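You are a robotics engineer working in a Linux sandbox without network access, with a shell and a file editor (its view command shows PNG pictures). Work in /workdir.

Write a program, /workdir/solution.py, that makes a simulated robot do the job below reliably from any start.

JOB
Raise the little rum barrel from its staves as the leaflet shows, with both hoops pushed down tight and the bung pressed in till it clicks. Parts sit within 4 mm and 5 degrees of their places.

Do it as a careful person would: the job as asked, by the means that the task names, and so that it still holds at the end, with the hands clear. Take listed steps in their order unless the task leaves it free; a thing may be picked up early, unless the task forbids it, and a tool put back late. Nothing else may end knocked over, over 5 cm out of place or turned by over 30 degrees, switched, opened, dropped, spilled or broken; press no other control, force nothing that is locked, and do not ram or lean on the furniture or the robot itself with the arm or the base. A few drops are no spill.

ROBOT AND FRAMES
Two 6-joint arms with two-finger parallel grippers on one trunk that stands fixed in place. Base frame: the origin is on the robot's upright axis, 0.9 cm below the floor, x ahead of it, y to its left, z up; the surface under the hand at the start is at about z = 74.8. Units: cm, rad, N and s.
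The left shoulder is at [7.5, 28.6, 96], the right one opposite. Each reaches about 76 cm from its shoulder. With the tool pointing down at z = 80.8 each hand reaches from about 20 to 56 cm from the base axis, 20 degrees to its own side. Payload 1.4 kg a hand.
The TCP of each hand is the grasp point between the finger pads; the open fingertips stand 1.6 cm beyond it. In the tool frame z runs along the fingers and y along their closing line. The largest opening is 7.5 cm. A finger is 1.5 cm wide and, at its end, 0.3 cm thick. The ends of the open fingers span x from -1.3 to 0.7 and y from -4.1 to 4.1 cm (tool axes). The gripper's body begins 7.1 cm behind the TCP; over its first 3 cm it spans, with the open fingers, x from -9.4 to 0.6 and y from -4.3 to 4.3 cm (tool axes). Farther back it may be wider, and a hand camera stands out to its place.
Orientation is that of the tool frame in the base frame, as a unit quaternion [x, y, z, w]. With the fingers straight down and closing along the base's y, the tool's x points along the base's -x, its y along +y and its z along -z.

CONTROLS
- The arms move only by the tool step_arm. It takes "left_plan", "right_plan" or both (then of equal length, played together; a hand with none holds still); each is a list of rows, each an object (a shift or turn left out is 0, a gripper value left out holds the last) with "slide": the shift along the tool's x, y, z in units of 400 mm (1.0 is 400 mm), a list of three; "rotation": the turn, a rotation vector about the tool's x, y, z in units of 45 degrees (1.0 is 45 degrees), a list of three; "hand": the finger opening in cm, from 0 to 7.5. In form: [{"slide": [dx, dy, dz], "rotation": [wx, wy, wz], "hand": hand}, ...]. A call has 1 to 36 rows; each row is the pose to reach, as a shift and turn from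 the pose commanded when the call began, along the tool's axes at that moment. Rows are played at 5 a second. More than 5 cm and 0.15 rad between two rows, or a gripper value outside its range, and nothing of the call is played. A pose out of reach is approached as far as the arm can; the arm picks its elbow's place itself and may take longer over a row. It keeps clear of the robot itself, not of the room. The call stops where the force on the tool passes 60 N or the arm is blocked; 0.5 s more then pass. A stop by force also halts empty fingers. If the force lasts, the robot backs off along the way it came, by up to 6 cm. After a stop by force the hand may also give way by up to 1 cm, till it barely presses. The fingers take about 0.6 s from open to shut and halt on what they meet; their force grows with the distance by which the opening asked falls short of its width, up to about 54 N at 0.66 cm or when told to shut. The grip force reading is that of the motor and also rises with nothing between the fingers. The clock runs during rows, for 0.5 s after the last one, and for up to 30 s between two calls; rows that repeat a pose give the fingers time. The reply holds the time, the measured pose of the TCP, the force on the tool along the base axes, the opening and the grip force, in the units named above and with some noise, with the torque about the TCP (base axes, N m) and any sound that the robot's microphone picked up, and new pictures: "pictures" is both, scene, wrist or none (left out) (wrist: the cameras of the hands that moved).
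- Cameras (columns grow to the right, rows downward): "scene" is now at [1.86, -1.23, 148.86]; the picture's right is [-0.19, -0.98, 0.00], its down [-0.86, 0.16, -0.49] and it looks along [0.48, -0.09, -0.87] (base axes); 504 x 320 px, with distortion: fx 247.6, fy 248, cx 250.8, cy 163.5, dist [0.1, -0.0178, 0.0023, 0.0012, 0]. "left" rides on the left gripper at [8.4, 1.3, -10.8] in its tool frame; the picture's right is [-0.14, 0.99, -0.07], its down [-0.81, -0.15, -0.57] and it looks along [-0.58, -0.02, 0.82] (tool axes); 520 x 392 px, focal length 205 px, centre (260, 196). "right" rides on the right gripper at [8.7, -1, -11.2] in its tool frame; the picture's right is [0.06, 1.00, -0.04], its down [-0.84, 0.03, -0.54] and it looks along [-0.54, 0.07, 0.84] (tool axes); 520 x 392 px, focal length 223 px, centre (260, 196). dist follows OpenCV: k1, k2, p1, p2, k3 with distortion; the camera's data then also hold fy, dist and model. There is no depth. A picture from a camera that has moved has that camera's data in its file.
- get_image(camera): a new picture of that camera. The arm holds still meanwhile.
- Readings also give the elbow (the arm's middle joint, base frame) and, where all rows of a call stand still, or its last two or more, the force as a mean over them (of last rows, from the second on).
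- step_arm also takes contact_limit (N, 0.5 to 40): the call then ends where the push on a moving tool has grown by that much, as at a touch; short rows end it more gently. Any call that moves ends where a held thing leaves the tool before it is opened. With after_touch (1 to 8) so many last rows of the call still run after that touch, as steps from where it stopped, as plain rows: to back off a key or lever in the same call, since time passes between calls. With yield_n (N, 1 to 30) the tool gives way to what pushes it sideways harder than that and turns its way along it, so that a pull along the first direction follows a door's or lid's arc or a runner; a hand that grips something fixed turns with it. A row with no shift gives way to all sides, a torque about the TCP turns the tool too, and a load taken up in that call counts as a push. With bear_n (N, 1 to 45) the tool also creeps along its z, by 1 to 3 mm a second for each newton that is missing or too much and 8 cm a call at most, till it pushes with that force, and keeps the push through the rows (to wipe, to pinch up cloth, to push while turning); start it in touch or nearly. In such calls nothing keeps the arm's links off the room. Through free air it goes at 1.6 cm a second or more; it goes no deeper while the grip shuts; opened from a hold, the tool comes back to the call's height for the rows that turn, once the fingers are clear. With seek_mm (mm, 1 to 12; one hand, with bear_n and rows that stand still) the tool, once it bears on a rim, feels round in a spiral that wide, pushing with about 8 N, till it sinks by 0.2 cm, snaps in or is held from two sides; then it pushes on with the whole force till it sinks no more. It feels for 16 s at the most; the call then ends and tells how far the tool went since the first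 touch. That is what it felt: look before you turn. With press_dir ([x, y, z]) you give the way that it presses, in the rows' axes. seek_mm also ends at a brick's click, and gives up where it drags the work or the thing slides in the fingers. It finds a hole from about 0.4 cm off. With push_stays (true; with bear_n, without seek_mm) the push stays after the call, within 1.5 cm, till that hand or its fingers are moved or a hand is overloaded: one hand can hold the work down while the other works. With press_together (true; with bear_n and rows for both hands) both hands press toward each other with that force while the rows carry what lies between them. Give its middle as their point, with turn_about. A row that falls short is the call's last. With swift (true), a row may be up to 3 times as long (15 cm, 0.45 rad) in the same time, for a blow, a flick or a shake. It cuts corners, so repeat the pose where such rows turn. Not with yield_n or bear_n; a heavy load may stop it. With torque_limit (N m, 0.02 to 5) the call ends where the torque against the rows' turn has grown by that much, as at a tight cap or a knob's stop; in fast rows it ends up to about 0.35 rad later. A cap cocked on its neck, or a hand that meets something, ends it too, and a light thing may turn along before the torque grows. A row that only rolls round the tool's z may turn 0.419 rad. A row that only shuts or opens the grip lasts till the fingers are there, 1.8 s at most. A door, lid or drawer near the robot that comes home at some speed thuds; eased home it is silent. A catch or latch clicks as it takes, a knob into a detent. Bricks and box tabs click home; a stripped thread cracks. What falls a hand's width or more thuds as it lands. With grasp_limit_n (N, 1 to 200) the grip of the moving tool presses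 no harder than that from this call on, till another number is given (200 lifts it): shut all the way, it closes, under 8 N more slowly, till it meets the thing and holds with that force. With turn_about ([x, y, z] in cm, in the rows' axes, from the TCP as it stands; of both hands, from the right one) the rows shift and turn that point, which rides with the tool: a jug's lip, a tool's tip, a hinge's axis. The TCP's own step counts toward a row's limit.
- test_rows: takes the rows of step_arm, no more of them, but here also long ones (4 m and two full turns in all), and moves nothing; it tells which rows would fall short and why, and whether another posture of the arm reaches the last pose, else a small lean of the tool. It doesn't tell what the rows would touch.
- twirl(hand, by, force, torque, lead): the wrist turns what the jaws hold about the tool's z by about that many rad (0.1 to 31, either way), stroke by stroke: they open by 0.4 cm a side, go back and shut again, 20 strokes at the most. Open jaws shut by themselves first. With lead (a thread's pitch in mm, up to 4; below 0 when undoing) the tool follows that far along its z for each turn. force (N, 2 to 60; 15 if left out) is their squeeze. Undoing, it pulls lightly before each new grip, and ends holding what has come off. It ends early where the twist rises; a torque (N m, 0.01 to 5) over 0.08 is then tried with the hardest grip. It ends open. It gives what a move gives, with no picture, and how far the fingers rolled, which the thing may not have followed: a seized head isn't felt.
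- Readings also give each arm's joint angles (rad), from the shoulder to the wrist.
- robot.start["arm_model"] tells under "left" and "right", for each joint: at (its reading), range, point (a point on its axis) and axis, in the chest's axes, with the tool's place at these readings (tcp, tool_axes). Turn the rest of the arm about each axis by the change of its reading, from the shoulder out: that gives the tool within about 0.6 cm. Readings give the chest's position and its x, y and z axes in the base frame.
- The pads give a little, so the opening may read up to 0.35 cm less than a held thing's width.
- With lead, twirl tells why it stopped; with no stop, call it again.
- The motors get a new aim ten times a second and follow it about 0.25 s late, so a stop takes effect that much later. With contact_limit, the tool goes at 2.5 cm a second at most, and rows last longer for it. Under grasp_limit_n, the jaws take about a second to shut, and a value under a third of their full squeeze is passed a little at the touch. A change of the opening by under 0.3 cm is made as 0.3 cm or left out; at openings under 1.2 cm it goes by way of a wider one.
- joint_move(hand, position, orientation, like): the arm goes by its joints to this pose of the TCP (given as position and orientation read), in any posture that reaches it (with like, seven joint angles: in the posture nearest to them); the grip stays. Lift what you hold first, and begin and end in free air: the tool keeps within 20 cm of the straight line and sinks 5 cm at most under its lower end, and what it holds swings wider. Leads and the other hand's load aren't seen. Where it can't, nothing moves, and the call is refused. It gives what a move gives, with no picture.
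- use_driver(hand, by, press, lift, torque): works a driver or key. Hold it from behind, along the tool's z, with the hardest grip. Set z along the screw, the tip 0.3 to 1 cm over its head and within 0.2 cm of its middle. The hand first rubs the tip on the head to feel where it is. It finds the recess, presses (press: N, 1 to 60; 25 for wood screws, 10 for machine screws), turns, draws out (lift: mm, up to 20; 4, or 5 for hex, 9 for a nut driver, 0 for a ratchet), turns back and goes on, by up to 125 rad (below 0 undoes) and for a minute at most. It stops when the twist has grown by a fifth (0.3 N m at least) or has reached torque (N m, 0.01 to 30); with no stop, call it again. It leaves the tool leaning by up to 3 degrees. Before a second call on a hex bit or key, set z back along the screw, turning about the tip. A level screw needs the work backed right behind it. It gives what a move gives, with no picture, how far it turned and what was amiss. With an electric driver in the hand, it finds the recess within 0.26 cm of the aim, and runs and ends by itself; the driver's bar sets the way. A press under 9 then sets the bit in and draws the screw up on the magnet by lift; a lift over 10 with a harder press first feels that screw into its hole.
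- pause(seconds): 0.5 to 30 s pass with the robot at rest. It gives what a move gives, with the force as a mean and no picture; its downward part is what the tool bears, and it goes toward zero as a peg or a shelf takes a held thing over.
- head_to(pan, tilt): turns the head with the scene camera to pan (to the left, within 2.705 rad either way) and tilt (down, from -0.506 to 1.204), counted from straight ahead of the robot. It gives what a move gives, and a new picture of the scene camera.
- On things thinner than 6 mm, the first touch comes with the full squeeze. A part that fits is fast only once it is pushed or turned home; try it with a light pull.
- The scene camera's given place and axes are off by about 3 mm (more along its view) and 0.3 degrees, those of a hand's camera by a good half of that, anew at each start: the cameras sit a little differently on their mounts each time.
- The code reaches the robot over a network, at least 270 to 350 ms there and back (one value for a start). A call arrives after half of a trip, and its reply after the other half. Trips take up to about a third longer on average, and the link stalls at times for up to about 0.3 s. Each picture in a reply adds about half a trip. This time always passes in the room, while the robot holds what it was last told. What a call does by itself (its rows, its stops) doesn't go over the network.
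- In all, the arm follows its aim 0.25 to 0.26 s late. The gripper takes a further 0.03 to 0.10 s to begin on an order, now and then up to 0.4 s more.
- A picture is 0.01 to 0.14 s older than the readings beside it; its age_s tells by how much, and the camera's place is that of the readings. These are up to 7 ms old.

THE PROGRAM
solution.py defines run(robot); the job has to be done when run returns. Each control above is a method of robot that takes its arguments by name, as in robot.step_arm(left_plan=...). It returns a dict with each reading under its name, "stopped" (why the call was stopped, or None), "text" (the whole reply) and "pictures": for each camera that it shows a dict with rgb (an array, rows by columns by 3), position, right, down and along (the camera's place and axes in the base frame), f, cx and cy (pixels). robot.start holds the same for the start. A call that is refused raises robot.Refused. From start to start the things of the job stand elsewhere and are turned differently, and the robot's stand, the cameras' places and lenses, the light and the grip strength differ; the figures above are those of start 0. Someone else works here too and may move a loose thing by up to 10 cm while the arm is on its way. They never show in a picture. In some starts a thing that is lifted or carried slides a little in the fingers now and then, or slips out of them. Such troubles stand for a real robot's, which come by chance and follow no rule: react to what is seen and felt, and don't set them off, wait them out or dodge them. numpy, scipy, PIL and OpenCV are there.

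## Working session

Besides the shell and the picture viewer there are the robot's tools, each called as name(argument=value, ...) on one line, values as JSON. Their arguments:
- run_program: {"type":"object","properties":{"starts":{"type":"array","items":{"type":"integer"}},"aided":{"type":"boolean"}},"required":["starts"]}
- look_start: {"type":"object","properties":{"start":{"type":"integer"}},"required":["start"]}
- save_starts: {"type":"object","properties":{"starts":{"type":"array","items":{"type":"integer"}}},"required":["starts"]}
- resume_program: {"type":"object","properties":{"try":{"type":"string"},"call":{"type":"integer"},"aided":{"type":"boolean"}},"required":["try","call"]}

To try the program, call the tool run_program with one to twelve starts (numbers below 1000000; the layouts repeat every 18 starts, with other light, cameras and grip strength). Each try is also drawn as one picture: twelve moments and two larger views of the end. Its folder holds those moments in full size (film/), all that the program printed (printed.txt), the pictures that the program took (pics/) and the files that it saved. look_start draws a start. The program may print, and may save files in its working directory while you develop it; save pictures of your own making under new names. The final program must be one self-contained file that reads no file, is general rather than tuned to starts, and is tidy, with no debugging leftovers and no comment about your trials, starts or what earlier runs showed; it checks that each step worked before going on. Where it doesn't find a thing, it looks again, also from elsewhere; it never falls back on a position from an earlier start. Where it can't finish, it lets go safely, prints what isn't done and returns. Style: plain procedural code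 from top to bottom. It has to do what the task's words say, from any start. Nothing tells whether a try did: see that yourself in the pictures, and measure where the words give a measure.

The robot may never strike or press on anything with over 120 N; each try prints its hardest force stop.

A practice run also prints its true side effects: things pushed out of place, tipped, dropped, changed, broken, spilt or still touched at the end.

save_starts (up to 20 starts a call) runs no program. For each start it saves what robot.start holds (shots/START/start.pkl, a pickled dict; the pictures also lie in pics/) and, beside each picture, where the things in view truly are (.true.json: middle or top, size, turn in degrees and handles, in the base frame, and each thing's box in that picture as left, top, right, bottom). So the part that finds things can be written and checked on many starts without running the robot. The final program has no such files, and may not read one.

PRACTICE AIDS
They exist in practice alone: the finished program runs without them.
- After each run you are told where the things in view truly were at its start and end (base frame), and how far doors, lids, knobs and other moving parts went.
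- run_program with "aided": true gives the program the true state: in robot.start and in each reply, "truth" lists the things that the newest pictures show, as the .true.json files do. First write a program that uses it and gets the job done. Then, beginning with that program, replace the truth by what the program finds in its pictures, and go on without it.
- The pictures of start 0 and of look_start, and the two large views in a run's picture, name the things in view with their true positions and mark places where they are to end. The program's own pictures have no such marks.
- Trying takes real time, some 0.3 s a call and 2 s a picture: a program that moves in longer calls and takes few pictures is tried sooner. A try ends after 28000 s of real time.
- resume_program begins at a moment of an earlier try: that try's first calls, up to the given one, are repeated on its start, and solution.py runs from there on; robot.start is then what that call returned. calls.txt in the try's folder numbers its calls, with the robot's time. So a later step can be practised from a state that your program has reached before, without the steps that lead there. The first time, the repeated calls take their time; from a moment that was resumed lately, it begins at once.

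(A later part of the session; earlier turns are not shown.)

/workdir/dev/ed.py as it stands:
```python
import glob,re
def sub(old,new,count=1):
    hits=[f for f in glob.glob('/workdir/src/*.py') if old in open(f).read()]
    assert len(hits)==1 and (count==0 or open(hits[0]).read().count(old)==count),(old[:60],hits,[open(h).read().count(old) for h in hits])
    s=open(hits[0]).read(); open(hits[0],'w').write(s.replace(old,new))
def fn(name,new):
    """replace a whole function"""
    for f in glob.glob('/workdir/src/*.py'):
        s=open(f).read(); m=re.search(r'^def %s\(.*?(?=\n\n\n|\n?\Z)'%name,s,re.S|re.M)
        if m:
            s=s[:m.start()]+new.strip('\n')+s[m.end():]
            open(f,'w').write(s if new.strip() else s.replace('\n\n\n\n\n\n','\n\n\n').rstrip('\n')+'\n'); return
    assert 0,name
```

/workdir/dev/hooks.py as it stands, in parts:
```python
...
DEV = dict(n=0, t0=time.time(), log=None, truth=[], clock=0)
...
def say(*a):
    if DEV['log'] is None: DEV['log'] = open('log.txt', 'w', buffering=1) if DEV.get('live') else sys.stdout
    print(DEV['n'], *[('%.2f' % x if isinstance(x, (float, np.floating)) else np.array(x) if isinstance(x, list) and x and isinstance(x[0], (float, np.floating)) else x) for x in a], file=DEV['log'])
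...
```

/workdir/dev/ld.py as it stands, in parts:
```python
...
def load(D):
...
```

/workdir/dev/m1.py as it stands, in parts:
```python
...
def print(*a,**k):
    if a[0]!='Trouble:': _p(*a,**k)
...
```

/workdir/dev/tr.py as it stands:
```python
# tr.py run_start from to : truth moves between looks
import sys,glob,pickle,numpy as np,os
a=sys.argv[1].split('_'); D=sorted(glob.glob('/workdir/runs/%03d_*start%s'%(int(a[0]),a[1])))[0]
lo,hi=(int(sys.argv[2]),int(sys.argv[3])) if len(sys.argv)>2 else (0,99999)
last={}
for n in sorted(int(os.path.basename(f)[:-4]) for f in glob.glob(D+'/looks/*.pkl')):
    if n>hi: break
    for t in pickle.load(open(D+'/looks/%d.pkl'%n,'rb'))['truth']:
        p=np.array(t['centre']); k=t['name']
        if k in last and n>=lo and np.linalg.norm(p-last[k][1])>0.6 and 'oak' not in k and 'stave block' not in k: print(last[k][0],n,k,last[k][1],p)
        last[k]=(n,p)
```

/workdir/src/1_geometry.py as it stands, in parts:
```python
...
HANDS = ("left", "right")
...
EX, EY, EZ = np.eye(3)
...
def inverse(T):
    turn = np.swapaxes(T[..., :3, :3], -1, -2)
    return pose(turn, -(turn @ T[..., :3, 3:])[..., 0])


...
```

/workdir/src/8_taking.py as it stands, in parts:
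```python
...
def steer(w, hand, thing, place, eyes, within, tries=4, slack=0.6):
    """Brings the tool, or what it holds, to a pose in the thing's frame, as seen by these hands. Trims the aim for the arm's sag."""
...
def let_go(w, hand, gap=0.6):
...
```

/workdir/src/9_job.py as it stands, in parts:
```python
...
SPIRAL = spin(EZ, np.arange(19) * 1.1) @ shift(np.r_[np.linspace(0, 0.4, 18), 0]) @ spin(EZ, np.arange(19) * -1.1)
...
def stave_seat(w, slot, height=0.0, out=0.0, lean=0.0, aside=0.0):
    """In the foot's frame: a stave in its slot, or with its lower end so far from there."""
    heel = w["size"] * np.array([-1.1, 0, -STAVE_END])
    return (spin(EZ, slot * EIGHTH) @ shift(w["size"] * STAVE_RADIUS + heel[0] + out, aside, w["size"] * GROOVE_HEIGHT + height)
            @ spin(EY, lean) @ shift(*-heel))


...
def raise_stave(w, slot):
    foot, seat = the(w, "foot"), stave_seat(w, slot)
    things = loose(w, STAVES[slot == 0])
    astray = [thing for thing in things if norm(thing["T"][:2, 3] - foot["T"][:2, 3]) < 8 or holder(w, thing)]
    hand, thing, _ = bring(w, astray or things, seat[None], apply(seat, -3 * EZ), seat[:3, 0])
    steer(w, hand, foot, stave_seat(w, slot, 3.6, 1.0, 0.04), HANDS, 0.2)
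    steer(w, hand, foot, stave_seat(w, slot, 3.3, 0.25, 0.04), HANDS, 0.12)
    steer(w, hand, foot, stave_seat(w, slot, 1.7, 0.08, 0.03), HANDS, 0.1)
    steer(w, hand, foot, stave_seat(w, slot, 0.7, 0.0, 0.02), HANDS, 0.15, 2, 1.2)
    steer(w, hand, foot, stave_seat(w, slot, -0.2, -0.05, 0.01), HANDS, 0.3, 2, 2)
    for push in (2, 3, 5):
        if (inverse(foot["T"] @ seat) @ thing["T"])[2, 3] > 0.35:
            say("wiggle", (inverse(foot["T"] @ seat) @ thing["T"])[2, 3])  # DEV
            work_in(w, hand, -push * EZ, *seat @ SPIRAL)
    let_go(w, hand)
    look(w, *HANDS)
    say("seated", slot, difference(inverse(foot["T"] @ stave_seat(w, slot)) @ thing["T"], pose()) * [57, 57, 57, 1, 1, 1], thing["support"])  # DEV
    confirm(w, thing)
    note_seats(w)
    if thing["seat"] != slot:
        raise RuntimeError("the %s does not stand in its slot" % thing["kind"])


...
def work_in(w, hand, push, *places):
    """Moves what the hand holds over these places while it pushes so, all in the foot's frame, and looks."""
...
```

View /workdir/pics/m.png

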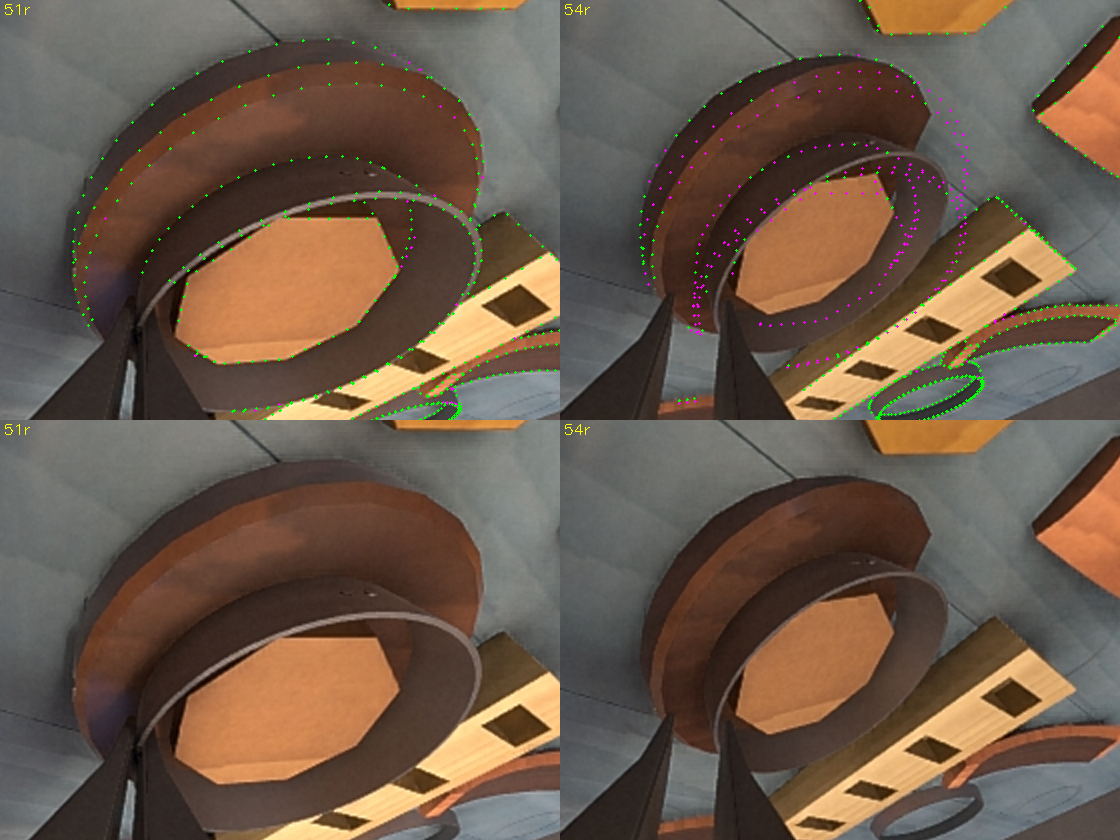

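```bash
cd /workdir && awk '$1>=270 && $1<=317' runs/044_start74/log.txt | cut -c1-170; python3 dev/tr.py 44_74 270 400| head -50; python3 dev/lk.py 44_74 3 0.9 299 311 316
```

```text
270      . l [31.26  5.52 94.32] op 1.51 F [-4  2 -2] e [ 0 -2  7  1 -1  5]
272     look lr *oak  70/132 tap  72/96 foot 81/321 oak  84/103 bung 89/36
272   steer left miss 0.41 [ 0.4   0.07 -0.05] [ 0.04 -0.41 -0.02] [ 0.07 -0.03  0.04]
273      . l [31.42  5.54 94.36] op 1.51 F [-4  1 -2] e [ 4 -1  4  4  3  2]
275     look lr *oak  70/121 tap  70/100 foot 81/328 oak  85/103 bung 89/36
275   steer left miss 0.21 [ 0.2  -0.02 -0.03] [-0.02 -0.28 -0.13] [ 0.07 -0.03  0.04]
276      . l [31.59  5.47 94.47] op 1.51 F [1 0 0] e [ 2 -2  1 -1  2  4]
278     look lr *oak  75/116 tap  68/91 foot 81/325 oak  85/103 bung 89/36
278   steer left miss 0.11 [-0.09  0.01  0.04] [-0.09  0.09  0.27] [ 0.07 -0.03  0.04]
279      . l [31.89  5.44 92.75] op 1.51 F [0 0 1] e [ 0 -2  7 -5 -2 -6]
281     look lr *oak  74/101 tap  67/86 foot 81/333 oak  85/103 bung 89/36
281   steer left miss 0.16 [-0.03  0.14 -0.04] [ 0.42  0.05 -0.3 ] [ 0.07 -0.03  0.04]
282      . l [31.79  5.54 92.79] op 1.51 F [-1  0  0] e [ 2 -1  3  5 -2 -2]
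284     look lr *oak  74/105 tap  60/89 foot 83/334 oak  84/104 bung 89/36
284   steer left miss 0.11 [ 0.08 -0.03 -0.04] [ 0.14 -0.07  0.14] [ 0.07 -0.03  0.04]
285      . l [31.75  5.5  92.74] op 1.51 F [-3  3 -1] e [ 1  0  5  3 -3 -4]
287     look lr *oak  70/105 tap  77/88 foot 82/335 oak  85/104 bung 89/36
287   steer left miss 0.13 [ 0.11 -0.03 -0.04] [ 0.18 -0.11 -0.17] [ 0.07 -0.03  0.04]
288      . l [31.76  5.47 92.73] op 1.51 F [0 1 0] e [-1  0  5  1 -1  3]
290     look lr *oak  69/106 tap  66/88 foot 82/335 oak  85/104 bung 89/36
290   steer left miss 0.21 [ 0.19 -0.03 -0.05] [ 0.2  -0.37  0.04] [ 0.07 -0.03  0.04]
291      . l [32.04  5.28 92.3 ] op 1.51 F [-2  0  4] e [ -4 -15   0   5  -4  -1]
293     look lr *oak  72/98 tap  62/87 foot 81/338 oak  85/104 bung 89/36
293   steer left miss 0.62 [-0.11  0.19  0.56] [0.44 0.35 0.13] [ 0.07 -0.   -0.19]
294      . l [32.01  5.3  92.31] op 1.53 F [-2  1  4] e [  0 -16  -8  15  -5   5]
296     look lr *oak  73/98 tap  64/87 foot 81/338 oak  86/104 bung 89/36
296   steer left miss 0.63 [-0.1   0.19  0.57] [0.6  0.29 0.32] [ 0.1   0.02 -0.3 ]
297      . l [32.14  5.41 92.23] op 1.53 F [-2  1 10] e [ -3 -38 -17  36 -10   6]
299     look lr *oak  70/96 tap  66/87 foot 82/339 oak  85/104 bung 90/36
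299   steer left miss 1.52 [-0.04  0.21  1.46] [1.12 0.53 0.67] [ 0.15 -0.02 -0.3 ]
300      . l [32.16  5.37 92.27] op 1.53 F [-3  4 10] e [ -3 -42 -14  34 -12  11]
302     look lr *oak  70/96 tap  68/87 foot 82/338 oak  86/104 bung 90/36
302   steer left miss 1.52 [-0.04  0.22  1.47] [1.15 0.52 0.69] [ 0.19 -0.06 -0.3 ]
302 wiggle 1.24
303      . l [32.39  5.24 92.4 ] op 1.53 F [-3  1  0] e [-3 -1 -4  4 -8 -1]
305     look lr *oak  70/87 tap  74/91 foot 80/336 oak  85/104 bung 90/36
305 wiggle 1.33
306      . l [32.39  5.26 92.38] op 1.53 F [-1  1  2] e [-5 -1  0  0 -4 -9]
308     look lr *oak  66/89 tap  73/91 foot 80/336 oak  84/104 bung 90/36
308 wiggle 1.31
309      . l [32.48  5.27 92.31] op 1.53 F [-4  3  6] e [-4  2 -2  0 -2 -7]
311     look lr *oak  65/88 tap  74/90 foot 81/338 oak  84/104 bung 90/36
313      . l [32.47  5.16 92.44] op 2.33 F [1 0 0] e [-4  0 -3 -1 -5 -7]
314      . l [33.2   6.82 95.27] op 2.33 F [-1  0 -1] e [2 3 2 5 0 1]
316     look lr tap  80/101 foot 81/356 oak  42/117 oak  86/104 bung 91/43
316 seated 1 [ 0.07 -2.72  3.77 -0.28 -0.37  1.51] 0.42
316 TROUBLE the oak stave is not where it was thought to be 3 ['attempt', 'raise_stave', 'confirm']
316 SNAP step stave 2 real 746 s, clock 563, cpu 77, size 1.018
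317      . l [ 32.82  42.95 106.42] op 2.33 F [ 0  0 -1] e [ 5  2 -2 -2  5 -2]
```

View /workdir/pics/m.png

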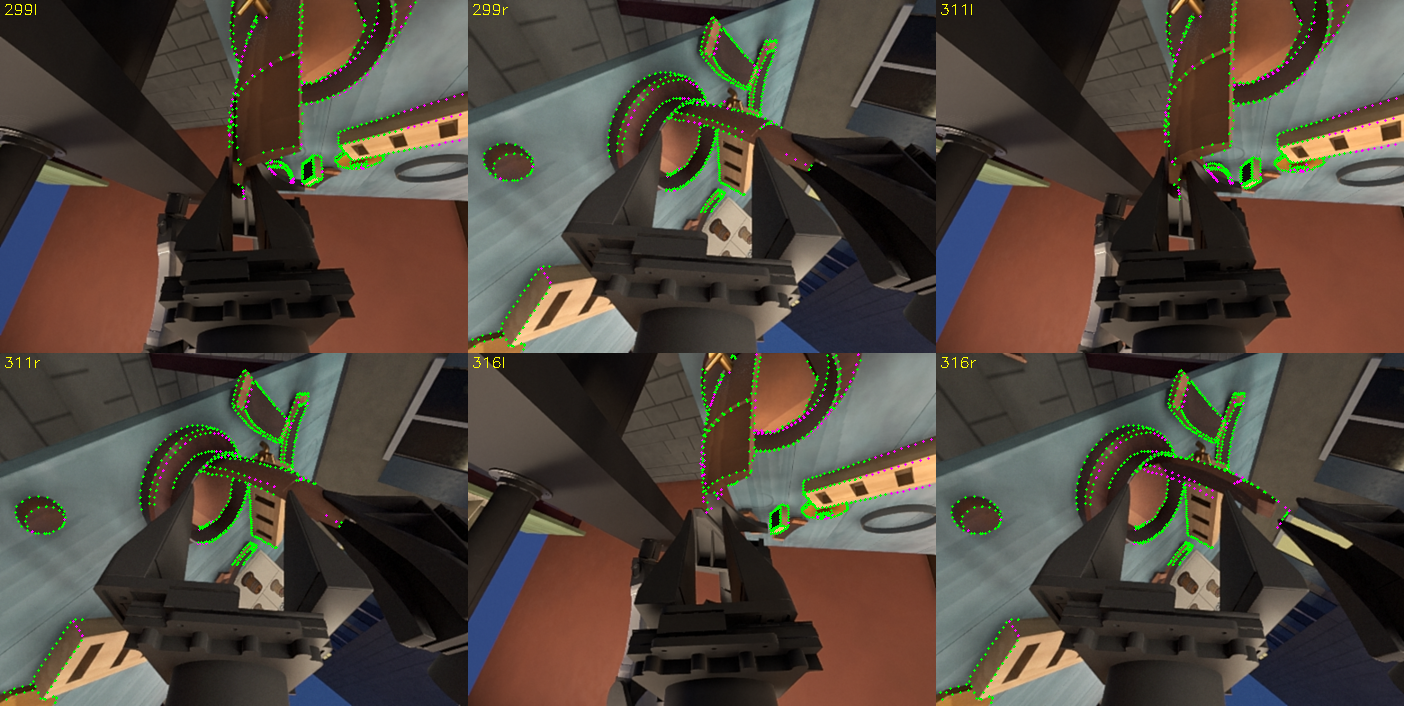

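```bash
cd /workdir && cat > dev/wig.py <<'E'
import glob,re,sys,numpy as np
tot=0; OUT=[]
for f in sorted(sum([glob.glob('/workdir/runs/%s_start*/log.txt'%r) for r in sys.argv[1:]],[])):
    L=open(f).read().split('\n')
    for i,l in enumerate(L):
        if ' seated ' in l:
            tot+=1; j=i
            while 'SNAP over' not in L[j]: j-=1
            wg=[x.split()[-1] for x in L[j:i] if 'wiggle' in x]
            st=[x for x in L[j:i] if 'steer' in x]
            if wg: print(f.split('/')[3],l.split()[0],wg,re.sub(' +',' ',st[-1].split('miss')[1]).split(']')[0],re.sub(' +',' ',st[-1].split(']')[1]),'=>',re.sub(' +',' ',l.split('seated')[1]))
print(tot)
E
python3 dev/wig.py 040 041 044
```

```text
040_start37 449 ['1.15']  1.44 [-0.29 -0.02 1.37  [-0.66 0.63 -0.51 =>  1 [ 1.22 -0.12 1.77 -0.04 0.07 0.03] 0.83
040_start37 633 ['1.27', '0.48']  1.69 [-0.2 0.59 1.5   [ 1.81 0.92 -0.38 =>  3 [ 0.16 1.12 -0.59 0.09 -0.14 0. ] 0.80
040_start49 808 ['1.00', '0.41']  1.38 [-0.13 -0.58 1.21  [-1.01 0.26 0.07 =>  6 [ 0.84 -0.4 0.76 -0.09 -0.11 0.02] 0.87
041_start58 902 ['1.04', '0.45']  1.29 [-0.06 -0.02 1.26  [-0.67 0.52 -0.39 =>  6 [ 0.27 1.66 0.48 0.15 0.05 -0.05] 0.75
041_start62 567 ['1.12', '0.50']  1.39 [-0.14 0.2 1.34  [0.85 0.5 0.27 =>  3 [-0.24 -0.18 -1.29 -0.03 -0.21 0. ] 0.80
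044_start74 316 ['1.24', '1.33', '1.31']  1.52 [-0.04 0.22 1.47  [1.15 0.52 0.69 =>  1 [ 0.07 -2.72 3.77 -0.28 -0.37 1.51] 0.42
044_start76 381 ['1.12', '1.15', '1.15']  1.37 [-0.18 0.15 1.34  [0.25 0.71 0.37 =>  0 [-1.04 1.52 0.31 -0.22 0.02 1.26] 0.22
044_start85 190 ['1.17', '0.58']  1.47 [-0.17 -0.32 1.39  [-1.01 0.71 -0.6  =>  0 [ 0.21 1.95 0.37 0.23 -0.01 -0.01] 0.79
044_start85 714 ['1.14', '0.36']  1.43 [-0.16 -0.33 1.34  [-1.2 -0.37 -0.58 =>  6 [ 0.35 0.33 0.54 0.01 0.09 -0.07] 0.85
208
```

```bash
cd /workdir && python3 - <<'E'
exec(open('/workdir/dev/ed.py').read())
sub('''    steer(w, hand, foot, stave_seat(w, slot, 1.7, 0.08, 0.03), HANDS, 0.1)
    steer(w, hand, foot, stave_seat(w, slot, 0.7, 0.0, 0.02), HANDS, 0.15, 2, 1.2)
    steer(w, hand, foot, stave_seat(w, slot, -0.2, -0.05, 0.01), HANDS, 0.3, 2, 2)
    for push in (2, 3, 5):
        if (inverse(foot["T"] @ seat) @ thing["T"])[2, 3] > 0.35:
            say("wiggle", (inverse(foot["T"] @ seat) @ thing["T"])[2, 3])  # DEV
            work_in(w, hand, -push * EZ, *seat @ SPIRAL)
    let_go(w, hand)
''','''    for out in (0.13, 0.3, 0.5, 0.7):      # the band guides it past the edge of the foot's middle
        steer(w, hand, foot, stave_seat(w, slot, 1.7, out, 0.03), HANDS, out)
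        steer(w, hand, foot, stave_seat(w, slot, 0.7, out, 0.02), HANDS, 0.1 + out, 2, 1.2)
        steer(w, hand, foot, stave_seat(w, slot, -0.2, out / 2 - 0.1, 0.01), HANDS, 0.2 + out, 2, 2)
        for push in (2, 4):
            if (thing["T"] - foot["T"] @ seat)[2, 3] > 0.35:
                say("wiggle", (inverse(foot["T"] @ seat) @ thing["T"])[2, 3])  # DEV
                work_in(w, hand, 2 * out * seat[:3, 0] - push * EZ, *seat @ SPIRAL)
        if (thing["T"] - foot["T"] @ seat)[2, 3] < 0.6:
            break
    else:
        raise RuntimeError("the %s would not go into its slot" % thing["kind"])
    let_go(w, hand)
''')
E
for s in 76 83 86; do echo == $s; grep -n "SNAP bung in" runs/044_start$s/log.txt | head -1; awk '/SNAP bung in/{f=1} f' runs/044_start$s/log.txt | grep "tip \|creep\|TROUBLE\|off seat\|heard\|stopped\|press\|LEFT" | cut -c1-150 | head -50; done
```

```text
== 76
1929:2168 SNAP bung in real 4359 s, clock 4317, cpu 280, size 0.941
2172   creep [-0.47 -0.42 -0.77]
2176   off seat bung 0.52 [-0.32 -0.15] [ 2.31 -0.85] 0.72
2178 press bung left [ 0.96  0.28 -0.  ] [ 0.26 -0.07 -0.96] 0.00
2197   tip 2 0.44 0.68
2198   tip 4 0.46 0.70
2199   tip 6 0.43 0.72
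2200   tip 9 0.42 0.76
2201   tip 14 0.40 0.83
2202   tip 20 0.27 0.87
2203   tip 26 0.32 0.66
2204   tip 32 0.40 0.39
2205   creep [-0.54  0.43 -0.72]
2206   tip 38 0.39 0.39
2206   creep [-0.54  0.43 -0.72]
2207   tip 44 0.36 0.44
2207   creep [-0.55  0.43 -0.72]
2208   tip 50 0.13 0.56
2208   creep [-0.55  0.43 -0.72]
2209      . l [41.99  3.49 94.58] op 0.00 F [-3  2  5] e [ -17 -214  341 -363  -63    5] stops so far: 1 stopped in row 14 (left hand): the arm was bl
2210 TROUBLE the left arm was stopped: stopped in row 14 (left hand): the arm was blocked (hand on something outside); the commanded pose is now the m
2215   off seat bung 0.46 [-0.04 -0.01] [3.84 0.52] 0.91
2215 press bung left [0.96 0.28 0.  ] [ 0.27 -0.07 -0.96] 0.00
2235   tip 2 0.40 0.59
2236   tip 4 0.42 0.65
2237   tip 6 0.41 0.64
2238   tip 9 0.42 0.71
2239   tip 14 0.41 0.80
2240   tip 20 0.35 0.88
2241   tip 26 0.38 0.64
2242   tip 32 0.51 0.37
2243   creep [-0.54  0.42 -0.73]
2244   tip 38 0.55 0.41
2244   creep [-0.54  0.42 -0.72]
2245   tip 44 0.52 0.48
2245   creep [-0.55  0.42 -0.72]
2246   tip 50 0.47 0.54
2246   creep [-0.54  0.42 -0.73]
2247      . l [41.84  4.15 94.56] op 0.00 F [-4  4  5] e [ -24 -222  348 -347  -64    4] stops so far: 2 stopped in row 14 (left hand): the arm was bl
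2248 TROUBLE the left arm was stopped: stopped in row 14 (left hand): the arm was blocked (hand on something outside); the commanded pose is now the m
2299   off seat bung 0.42 [0.04 0.03] [ 5.67 -0.22] 0.78
2299 press bung left [0.96 0.28 0.  ] [ 0.27 -0.07 -0.96] 0.00
2319   tip 2 0.37 0.60
2320   tip 4 0.37 0.63
2321   tip 6 0.37 0.65
2322   tip 9 0.35 0.67
2323   tip 14 0.30 0.76
2324   tip 20 0.24 0.81
2325   tip 26 0.23 0.39
2326   tip 32 0.28 0.30
2327   creep [-0.54  0.43 -0.72]
== 83
1393:1301 SNAP bung in real 2989 s, clock 2356, cpu 169, size 0.993
1308   off seat bung 0.44 [-0.07  0.17] [0.63 0.09] 0.61
1310 press bung right [-0.13  0.99 -0.01] [ 0.18  0.25 -0.95] 0.00
1326   tip 2 0.28 0.82
1327   tip 4 0.26 0.85
1328   tip 6 0.27 0.87
1329   tip 9 0.22 0.95
1330   tip 14 0.14 1.03
1331   tip 20 0.30 1.09
1332   tip 26 0.50 0.58
1333   tip 32 0.66 0.68
1334   creep [-0.57 -0.41 -0.72]
1335   tip 38 0.66 0.80
1335   creep [-0.56 -0.41 -0.72]
1336   tip 44 0.63 0.95
1336   creep [-0.58 -0.42 -0.7 ]
1337      . r [37.52 -2.37 96.38] op 0.00 F [-4 -1  7] e [   4 -136  193 -177    3    1] stops so far: 1 stopped in row 14 (right hand): the arm was b
1338 TROUBLE the right arm was stopped: stopped in row 14 (right hand): the arm was blocked (hand on something outside); the commanded pose is now the
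1343   off seat bung 0.50 [-0.03  0.13] [0.97 1.34] 0.66
1343 press bung right [-0.13  0.99 -0.01] [ 0.18  0.25 -0.95] 0.00
1357   tip 2 0.27 0.78
1358   tip 4 0.27 0.82
1359   tip 6 0.22 0.87
1360   tip 9 0.22 0.91
1361   tip 14 0.16 0.98
1362   tip 20 0.16 1.03
1363   tip 26 0.39 0.76
1364   tip 32 0.45 0.73
1365   creep [-0.57 -0.42 -0.71]
1366   tip 38 0.46 0.84
1366   creep [-0.57 -0.43 -0.7 ]
1367   tip 44 0.45 0.97
1367   creep [-0.58 -0.44 -0.69]
1368      . r [38.09 -2.2  96.11] op 0.00 F [-3 -1  4] e [  -1 -139  218 -230   10   -2] heard: snap stops so far: 2, the hardest at 68 N stopped in r
1369 TROUBLE the right arm was stopped: stopped in row 13 (right hand): the force on the tool passed its limit at 68 N (the readings are from after th
1420   off seat bung 0.46 [0.05 0.07] [0.93 1.01] 0.30
1420   off seat bung 0.46 [0.05 0.07] [0.93 1.01] 0.30
1420 press bung right [-0.13  0.99 -0.  ] [ 0.18  0.25 -0.95] 0.00
1443   tip 2 0.36 0.38
1445   off seat bung 0.48 [-0.06 -0.04] [1.01 1.53] 0.27
1447   off seat bung 0.06 [-0.17  0.14] [0.79 0.09] 0.76
1447 LEFT []
== 86
1416:1346 SNAP bung in real 2857 s, clock 2309, cpu 165, size 1.072
1353   off seat bung 0.48 [-0.13 -0.06] [-0.48  0.13] 0.67
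1355 press bung right [-0.13  0.99 -0.  ] [ 0.18  0.25 -0.95] 0.00
1371   tip 2 0.27 0.77
1372   tip 4 0.23 0.78
1373   tip 6 0.25 0.84
1374   tip 9 0.23 0.86
1375   tip 14 0.19 0.94
1376   tip 20 0.32 0.93
1377   tip 26 0.48 0.54
1378   tip 32 0.65 0.47
1379   creep [-0.52 -0.42 -0.75]
1380   tip 38 0.64 0.51
1380   creep [-0.52 -0.42 -0.75]
1381   tip 44 0.64 0.62
1381   creep [-0.52 -0.43 -0.74]
1382   tip 50 0.59 0.74
1382   creep [-0.52 -0.43 -0.74]
1383      . r [38.51 -0.49 97.97] op 0.00 F [-2 -2  7] e [   6 -214  327 -316   14    1] stops so far: 1 stopped in row 14 (right hand): the arm was b
1384 TROUBLE the right arm was stopped: stopped in row 14 (right hand): the arm was blocked (hand on something outside); the commanded pose is now the
1389   off seat bung 0.56 [-0.12 -0.15] [-0.34  1.1 ] 0.88
1389 press bung right [-0.13  0.99 -0.  ] [ 0.19  0.25 -0.95] 0.00
1412   tip 2 0.25 0.59
1413   tip 4 0.27 0.62
1414   tip 6 0.26 0.65
1415   tip 9 0.27 0.68
1416   tip 14 0.19 0.68
1417      . r [38.33 -0.51 97.66] op 0.00 F [-1 -1 19] e [ 2 -1  9 10  1  0] heard: snap stops so far: 1
1417   tip 20 0.23 0.59
1419   off seat bung 0.39 [-0.05 -0.25] [-0.55  1.24] 0.83
1421   off seat bung 0.18 [-0.04 -0.26] [-2.56  2.55] 0.86
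1421 LEFT []
```

```bash
cd /workdir && awk '$1>=1366 && $1<=1384 || $1>=1407 && $1<=1418' runs/044_start86/log.txt | grep -v " tip \|creep" | cut -c1-150; echo; awk '$1>=1321 && $1<=1337' runs/044_start83/log.txt | grep -v " tip \|creep"| cut -c1-150; sed -n 111,167p src/2_shapes.py; cat dev/tips.py; python3 dev/tips.py bung 12 039 040 041 044 | cut -c1-220
```

```text
1366     look lr bung 84/61 smal 88/308 head 76/81 oak  73/67 oak  81/72
1366   steer right miss 0.13 [0.03 0.02 0.12] [-0.42  0.35  0.28] [-0.    0.    0.01]
1367      . r [38.75 -0.25 98.96] op 0.00 F [4 2 2] e [-1  9 -9  7  2  3]
1369     look lr bung 88/52 smal 88/299 head 75/80 oak  74/67 oak  82/73
1369   steer right miss 0.10 [ 0.   -0.07  0.08] [-0.24  0.41  0.3 ] [-0.    0.    0.01]
1370      . r [38.7  -0.26 98.43] op 0.00 F [4 4 6] e [ 0 -4 -7  6  2 -1]
1371      . r [38.61 -0.31 98.38] op 0.00 F [-3 -3  0] e [-2  4 -5 10  0  0]
1372      . r [38.61 -0.34 98.33] op 0.00 F [3 3 6] e [ 0 -6 10 -3  2 -1]
1373      . r [38.59 -0.32 98.33] op 0.00 F [-3 -2  6] e [-1  1 -3  9  0  0]
1374      . r [38.56 -0.35 98.26] op 0.00 F [ 2  2 11] e [ 0 -3  6  2  1  1]
1375      . r [38.56 -0.39 98.19] op 0.00 F [-4 -3 12] e [ 2  5 -6 15  3  0]
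1376      . r [38.32 -0.59 98.01] op 0.00 F [ 0  1 19] e [ 0 -5 13 11  0 -3]
1377      . r [38.21 -0.73 97.45] op 0.00 F [ 0  1 26] e [ 2 11  0 31  2 -2]
1378      . r [38.05 -0.8  97.2 ] op 0.00 F [ 2  2 33] e [ 3 -3  9 28  1 -1]
1379      . r [38.05 -0.8  97.11] op 0.00 F [ 0  1 36] e [ 1  0 -1 37  0 -1]
1380      . r [38.04 -0.83 97.04] op 0.00 F [ 0  2 40] e [  2 -29  47  -7   1   0]
1381      . r [38.   -0.87 96.96] op 0.00 F [-2 -1 44] e [  2 -81 136 -90   2   1]
1382      . r [37.97 -0.9  96.86] op 0.00 F [-5 -2 50] e [   4 -137  232 -185    2    2]
1383      . r [38.51 -0.49 97.97] op 0.00 F [-2 -2  7] e [   6 -214  327 -316   14    1] stops so far: 1 stopped in row 14 (right hand): the arm was b
1384 TROUBLE the right arm was stopped: stopped in row 14 (right hand): the arm was blocked (hand on something outside); the commanded pose is now the
1384 SNAP step bung real 3020 s, clock 2380, cpu 167, size 1.072
1407     look lr bung 85/55 smal 89/304 head 77/78 oak  74/69 oak  79/75
1407   steer right miss 0.16 [-0.06 -0.02 -0.14] [ 0.04 -0.09  0.28] [-0.04 -0.    0.1 ]
1408      . r [38.62 -0.22 99.1 ] op 0.00 F [2 1 1] e [ 1 -3  7 -6  2 -2] stops so far: 1
1410     look lr bung 83/54 smal 90/300 head 77/78 oak  75/68 oak  79/76
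1410   steer right miss 0.06 [-0.02  0.   -0.05] [-0.01 -0.02 -0.08] [-0.04 -0.    0.1 ]
1411      . r [38.63 -0.23 98.25] op 0.00 F [4 3 2] e [-1 -3 -3  4  1  1] stops so far: 1
1412      . r [38.57 -0.31 98.2 ] op 0.00 F [-4 -2 -1] e [1 0 2 4 3 0] stops so far: 1
1413      . r [38.55 -0.3  98.17] op 0.00 F [0 2 6] e [-1  0  1  5  1 -1] stops so far: 1
1414      . r [38.55 -0.31 98.14] op 0.00 F [2 2 8] e [ 0 -1  1  5  0 -2] stops so far: 1
1415      . r [38.51 -0.3  98.08] op 0.00 F [1 1 9] e [ 0 -2  3  4 -1  0] stops so far: 1
1416      . r [38.43 -0.42 97.93] op 0.00 F [ 0  2 15] e [ 1 -2  6  7  0 -1] stops so far: 1
1417      . r [38.33 -0.51 97.66] op 0.00 F [-1 -1 19] e [ 2 -1  9 10  1  0] heard: snap stops so far: 1

1321     look lr bung 64/61 smal 88/312 head 75/75 oak  41/93 oak  54/82
1321   steer right miss 0.21 [0.02 0.03 0.2 ] [-0.31  0.2  -0.  ] [-0.    0.    0.01]
1322      . r [37.81 -2.18 97.19] op 0.00 F [4 4 2] e [-1  2 -3  7 -3  1]
1324     look lr bung 66/51 smal 88/299 head 77/74 oak  35/91 oak  59/81
1324   steer right miss 0.10 [ 0.05  0.08 -0.04] [-0.22  0.12 -0.02] [-0.    0.    0.01]
1325      . r [37.83 -2.2  96.64] op 0.00 F [3 2 3] e [ 1 -6 -6  8  0  0]
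1326      . r [37.8  -2.19 96.63] op 0.00 F [-2 -1  2] e [ 0  0 -1  5 -2 -1]
1327      . r [37.81 -2.21 96.6 ] op 0.00 F [2 2 7] e [-1 -2  4  0  1  1]
1328      . r [37.79 -2.19 96.57] op 0.00 F [-3 -1  4] e [-2  3 -4  8 -2  2]
1329      . r [37.78 -2.25 96.56] op 0.00 F [ 3  2 10] e [ 2 -6  9 -2  1  1]
1330      . r [37.75 -2.31 96.49] op 0.00 F [-2 -1 13] e [  1   7 -10  18   3  -1]
1331      . r [37.49 -2.51 96.38] op 0.00 F [-1  0 19] e [-2 -5 10 12  1  2]
1332      . r [37.37 -2.66 95.7 ] op 0.00 F [ 0 -1 26] e [ 1 15 -3 33  3  1]
1333      . r [37.19 -2.71 95.61] op 0.00 F [-1 -2 31] e [ 3 -8 12 26  6  2]
1334      . r [37.18 -2.72 95.59] op 0.00 F [-3  0 35] e [ 3 -1 -3 41  6  2]
1335      . r [37.2  -2.74 95.55] op 0.00 F [ 1  1 39] e [  4 -12  16  23   8   1]
1336      . r [37.17 -2.76 95.49] op 0.00 F [-2  0 44] e [  3 -60  97 -56   7   1]
1337      . r [37.52 -2.37 96.38] op 0.00 F [-4 -1  7] e [   4 -136  193 -177    3    1] stops so far: 1 stopped in row 14 (right hand): the arm was b
    "small hoop": solid([hoop(*HOOPS["small hoop"])]),
    "head": solid([lathe([(1, 0), (4.49, 0), (4.48, 0.78), (1, 0.78)], OAK, 8),
                   lathe([(1.56, 0.78), (1.56, 2.23), (0.77, 2.23), (0.77, 0)], [OAK, OAK, CHAR], 16)]),
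    "bung": solid([lathe([(0, 0), (0.6, 0), (0.72, 0.22), (0.72, 1.3), (1.24, 1.3), (1.27, 2.47), (1.07, 2.82), (0, 2.82)],
                         [OAK] * 3 + [WALNUT] * 4, 16)]),
    "stave block": solid([block(7.45, 21.9, 2.98), patch(6.7, 21.2, -1.5, FELT)]
                         + [placed(shift(0, y), patch(4.8, 1.5, 1.5, WALNUT)) for y in BLOCK_SLOTS]),
    "bung block": solid([block(5.87, 5.87, 2.04), patch(5.15, 5.15, -1.03, FELT)]),
    "leaflet": solid([loft(capped([rectangle(0.72 * z, 0.72 * z + 0.5, -20, 20, z) for z in np.linspace(0, 25, 6)]), PAPER)])}
WEIGHTS = {"oak stave": 0.5, "tap stave": 0.6, "foot": 4.5, "wide hoop": 0.7, "small hoop": 0.55, "head": 0.4, "bung": 0.1}      # N

FINGER_SECTIONS = np.array([[-6.4, -6.0, 0.9, 2.4], [-4.6, -4.7, 0.8, 2.15], [-1.3, -2.6, 0.7, 0.7],
                            [0.0, -1.75, 0.7, 0.45], [1.6, -0.6, 0.55, 0.2]])   # z, back x, front x, thickness
FINGERTIP = 1.6


def gripper_shape(opening):
    """The gripper, a little oversize, as it hides things in pictures."""
    half, slack = opening / 2, 0.3
    wide = max(half + 2.4, 4.4) + slack
    parts = [loft(capped([rectangle(-7.7, -1.1, -3.3, 3.3, z) for z in (-21, -9)]), ROBOT),
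             loft(capped([rectangle(-9.7, 0.9, -4.7, 4.7, z) for z in (-10.3, -7)]), ROBOT),
             loft(capped([rectangle(-9.7, 1.2, -wide, wide, z) for z in (-7.7, -6)]), ROBOT)]
    for side in (-1, 1):
        rings = [rectangle(back - slack, front + slack, *sorted([side * (half - slack), side * (half + thick + slack)]),
                           z + slack * (z > 1)) for z, back, front, thick in FINGER_SECTIONS]
        parts.append(loft(capped(rings), ROBOT))
    return solid(parts)


def finger_balls():
    balls = []
    for z, count in ((1.45, 3), (0.9, 3), (0.3, 4), (-0.4, 4), (-1.2, 4), (-2.1, 4), (-3.2, 3), (-4.4, 3), (-5.8, 3)):
        back, front, thick = (np.interp(z, FINGER_SECTIONS[:, 0], column) for column in FINGER_SECTIONS.T[1:])
        radius = max(thick / 2, 0.15)
        balls += [(x, radius, z, radius) for x in np.linspace(back + radius, front - radius, count)]
    return np.array(balls + [(-8.2, 1.2, -6.9, 1.2)])


FINGER_BALLS = finger_balls()
PALM_BALLS = np.array([(x, y, -8.3, 2.0) for x in (-7.7, -4.4, -1.1) for y in (-2.9, 0, 2.9)]
                      + [(-4.4, 0, -12, 3.2), (-4.4, 0, -16.6, 3.6), (2.5, 0, -10.6, 1.2), (5.2, 0, -11.3, 1.2),
                         (9.0, 0, -12.0, 3.0)])


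def arm_balls(hand, q, opening):
    """Centres (..., n, 3) and radii of balls that cover the arm; those of the fingers come first."""
    T, points, axes = arm_frames(hand, q)
    finger = FINGER_BALLS + [0, opening / 2, 0, 0]
    tool = np.concatenate([finger, finger * [1, -1, 1, 1], PALM_BALLS])
    shoulder, elbow, knuckle, wrist = (points[..., k, :] for k in (1, 2, 3, 4))
    ahead = -SIDE[hand] * axes[..., 4, :]
    links = [(wrist + 6.5 * ahead, 4.2), ((wrist + knuckle) / 2 + 4 * ahead, 4.0), (knuckle, 4.8), (elbow, 6.5)]
    links += [(elbow + share * (knuckle - elbow), 4.5) for share in (0.2, 0.4, 0.6, 0.8)]
    links += [(shoulder + share * (elbow - shoulder), 4.0) for share in (0.55, 0.75)]
    return (np.concatenate([apply(T, tool[:, :3]), np.stack([centre for centre, _ in links], -2)], -2),
            np.r_[tool[:, 3], [radius for _, radius in links]])
import sys,re,glob,numpy as np
kind=sys.argv[1]; N=int(sys.argv[2])
for run in sys.argv[3:]:
  for D in sorted(glob.glob('/workdir/runs/%s*'%run)):
    try: L=open(D+'/log.txt').read().split('\n')
    except: continue
    out=[];on=False
    for l in L:
        if ' press ' in l:
            on=kind in l
            if on: out.append([])
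        if on and ' tip ' in l: out[-1].append(l.split()[2]+':'+l.split()[4])
        if 'off seat '+kind in l: last=[float(x) for x in re.findall(r'-?\d+\.\d*',l.split(kind)[1])]
        if on and 'SNAP pressed' in l: out[-1].append('=> %.2f@%.0f off %.2f'%(last[0],np.hypot(*last[3:5]),np.hypot(*last[1:3])))
    for o in out[:N]: print(D.split('/')[-1][1:],' '.join(o))
39_start27 2:0.28 4:0.16 6:0.05 9:-0.04 12:-0.16 18:-0.51 24:-0.91 30:-1.47 36:-1.67 42:-1.75 48:-1.86
40_start42 2:0.50 4:0.52 6:0.50 9:0.54 12:0.54 18:0.28
40_start43 2:0.32 4:0.34 6:0.39 9:0.40 12:0.23
40_start47 2:0.33 4:0.34 6:0.34 9:0.38 12:0.22
40_start49 2:0.56 4:0.56 6:0.58 9:0.59 12:0.59 18:0.46 24:-0.03
41_start55 2:0.48 4:0.47 6:0.43 9:0.50 12:0.40 18:0.34 24:0.17 30:-0.67
41_start57 2:0.59 4:0.62 6:0.65 9:0.67 12:0.68 18:0.69 24:0.45 30:0.20 36:0.18 42:0.28 48:0.41
41_start57 2:0.48 4:0.50 6:0.51 9:0.52 12:0.58 18:0.63 24:0.29 30:0.13 36:0.18 42:0.29 48:0.42
41_start57 2:0.55 4:0.58 6:0.55 9:0.64 12:0.63 18:0.72 24:0.55 30:0.26 36:0.22 42:0.32 48:0.43
41_start57 2:0.53 4:0.55 6:0.57 9:0.60 12:0.58 18:0.65 24:0.21 30:0.16 36:-0.16
41_start59 2:0.51 4:0.52 6:0.53 9:0.58 12:0.53 18:0.56 24:-0.00 30:-0.12 36:-0.38
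41_start63 2:0.53 4:0.52 6:0.57 9:0.55 12:0.56 18:0.58 24:0.09
41_start69 2:0.51 4:0.55 6:0.57 9:0.55 12:0.57 18:0.50 24:-0.00 30:-0.03 36:-0.35
41_start70 2:0.62 4:0.66 6:0.63 9:0.65 12:0.64 18:0.61 24:0.30 30:-0.05 36:-0.39
41_start71 2:0.64 4:0.68 6:0.68 9:0.68 12:0.64 18:0.66 24:0.11 30:-0.04 36:-0.00 42:0.03 48:-3.38
44_start72 2:0.58 4:0.62 6:0.62 9:0.63 14:0.74 20:0.52
44_start76 2:0.68 4:0.70 6:0.72 9:0.76 14:0.83 20:0.87 26:0.66 32:0.39 38:0.39 44:0.44 50:0.56
44_start76 2:0.59 4:0.65 6:0.64 9:0.71 14:0.80 20:0.88 26:0.64 32:0.37 38:0.41 44:0.48 50:0.54
44_start76 2:0.60 4:0.63 6:0.65 9:0.67 14:0.76 20:0.81 26:0.39 32:0.30 38:0.37 44:0.45 50:0.50
44_start76 2:0.62 4:0.66 6:0.70 9:0.74 14:0.76 20:0.83 26:0.54 32:0.35 38:0.37 44:0.44 50:0.52
44_start76 2:0.62 4:0.65 6:0.66 9:0.66 14:0.72 20:0.81 26:0.63 32:0.31 38:0.32 44:0.40 50:0.47
44_start76 2:0.76 4:0.78 6:0.80 9:0.79 14:0.88 20:0.77 26:0.27 32:0.23 38:0.31 44:0.40 50:0.47
44_start76 2:0.66 4:0.68 6:0.68 9:0.69 14:0.77 20:0.83 26:0.50 32:0.33 38:0.38 44:0.46 50:0.55
44_start78 2:0.81 4:0.79 6:0.77 9:0.79 14:0.86 20:0.80 26:0.48 32:0.36 38:0.37 44:0.44 50:0.13
44_start80 2:0.70 4:0.69 6:0.71 9:0.72 14:0.76 20:0.64 26:0.21 32:0.11 38:0.13 44:0.19 50:-0.11
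44_start83 2:0.82 4:0.85 6:0.87 9:0.95 14:1.03 20:1.09 26:0.58 32:0.68 38:0.80 44:0.95
44_start83 2:0.78 4:0.82 6:0.87 9:0.91 14:0.98 20:1.03 26:0.76 32:0.73 38:0.84 44:0.97
44_start83 2:0.38
44_start84 2:0.70 4:0.68 6:0.72 9:0.72 14:0.79 20:0.76 26:0.45 32:0.22 38:0.26 44:-0.01
44_start86 2:0.77 4:0.78 6:0.84 9:0.86 14:0.94 20:0.93 26:0.54 32:0.47 38:0.51 44:0.62 50:0.74
44_start86 2:0.59 4:0.62 6:0.65 9:0.68 14:0.68 20:0.59
44_start89 2:0.47 4:0.48 6:0.48 9:0.53 14:0.57 20:0.41
```

```bash
cd /workdir && cat > dev/bg.py <<'E'
import sys,glob,pickle,re,numpy as np
for run in sys.argv[1:]:
  for D in sorted(glob.glob('/workdir/runs/%s*'%run)):
    L=open(D+'/log.txt').read().split('\n'); on=False; out=[]; last=None
    for l in L:
        on=on or 'SNAP bung in' in l
        if not on: continue
        if 'heard' in l: out.append('*'+l.split('heard:')[1].split()[0]+'@'+l.split()[0])
        if ' press ' in l: out.append('P')
        if ' look ' in l or 'bung in' in l:
            T={t['name']:t for t in pickle.load(open(D+'/looks/%s.pkl'%l.split()[0],'rb'))['truth']}
            if all(k in T for k in('barrel bung','barrel head')):
                b,h=T['barrel bung'],T['barrel head']; s='%.1f/%d(h%.1f/%d)'%(b['centre'][2]-h['centre'][2],b['tilt'],h['centre'][2],h['tilt'])
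                if s!=last: out.append(s)
                last=s
    if out: print(D[-11:],*out)
E
python3 dev/bg.py 040 041 044
```

```text
040_start42 2.3/1(h92.9/0) 1.5/1(h92.9/0) P *snap@1526 1.2/1(h92.9/0)
040_start43 2.3/1(h91.4/0) 1.4/1(h91.4/0) P *snap@1425 1.2/0(h91.4/0)
040_start47 2.2/1(h91.8/0) 1.4/1(h91.8/0) P *snap@1578 1.3/0(h91.8/0)
040_start49 2.2/1(h90.3/0) 1.6/2(h90.3/0) P *snap@1376 1.2/0(h90.3/0)
041_start55 2.4/1(h92.9/0) 1.7/1(h92.9/0) P *snap@1611 1.3/0(h92.9/0)
041_start57 2.3/2(h92.0/0) 1.7/3(h92.0/0) P 1.6/8(h92.0/0) P 1.7/5(h92.0/0) P 1.6/7(h92.0/0) P *snap@1404 1.2/0(h92.0/0)
041_start59 2.4/1(h92.7/0) 1.7/2(h92.7/0) P *snap@1972 1.3/0(h92.7/0)
041_start63 2.3/1(h92.1/0) 1.6/2(h92.1/0) P *snap@1824 1.2/0(h92.1/0)
041_start69 2.3/1(h92.1/0) 1.6/0(h92.1/0) P *snap@1570 1.2/0(h92.1/0)
041_start70 2.3/1(h91.3/0) 1.7/2(h91.3/0) P *snap@1464 1.2/0(h91.3/0)
041_start71 2.5/1(h92.9/0) 1.8/0(h92.9/0) P 1.8/11(h92.9/0) 1.9/10(h92.9/0)
044_start72 2.5/1(h93.6/0) 1.7/0(h93.6/0) P *snap@1591 1.4/3(h93.6/0)
044_start76 2.2/2(h90.5/0) 1.7/4(h90.5/0) P P 1.6/9(h90.5/0) 1.6/7(h90.5/0) P P 1.6/9(h90.5/0) 1.6/7(h90.5/0) P P 1.7/7(h90.5/0) 1.6/9(h90.5/0) P *snap@2569
044_start78 2.3/1(h92.9/0) 1.7/2(h92.9/0) P *snap@1768 1.2/0(h92.9/0)
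044_start80 2.3/1(h91.7/0) 1.7/2(h91.7/0) P *snap@1825 1.2/0(h91.7/0)
044_start83 2.4/1(h91.8/0) 1.7/1(h91.8/0) P P 1.7/8(h91.8/0) *snap@1368 1.3/0(h91.8/0) P
044_start84 2.3/2(h91.5/0) 1.7/2(h91.5/0) P *snap@1501 1.2/0(h91.5/0)
044_start85 -15.9/0(h90.3/0) *snap@1231
044_start86 2.5/1(h93.3/0) 1.8/1(h93.3/0) P P 1.6/1(h93.3/0) *snap@1417 1.4/4(h93.3/0)
044_start89 2.5/1(h92.9/0) 1.5/1(h92.9/0) P *snap@1750 1.4/2(h92.9/0)
```

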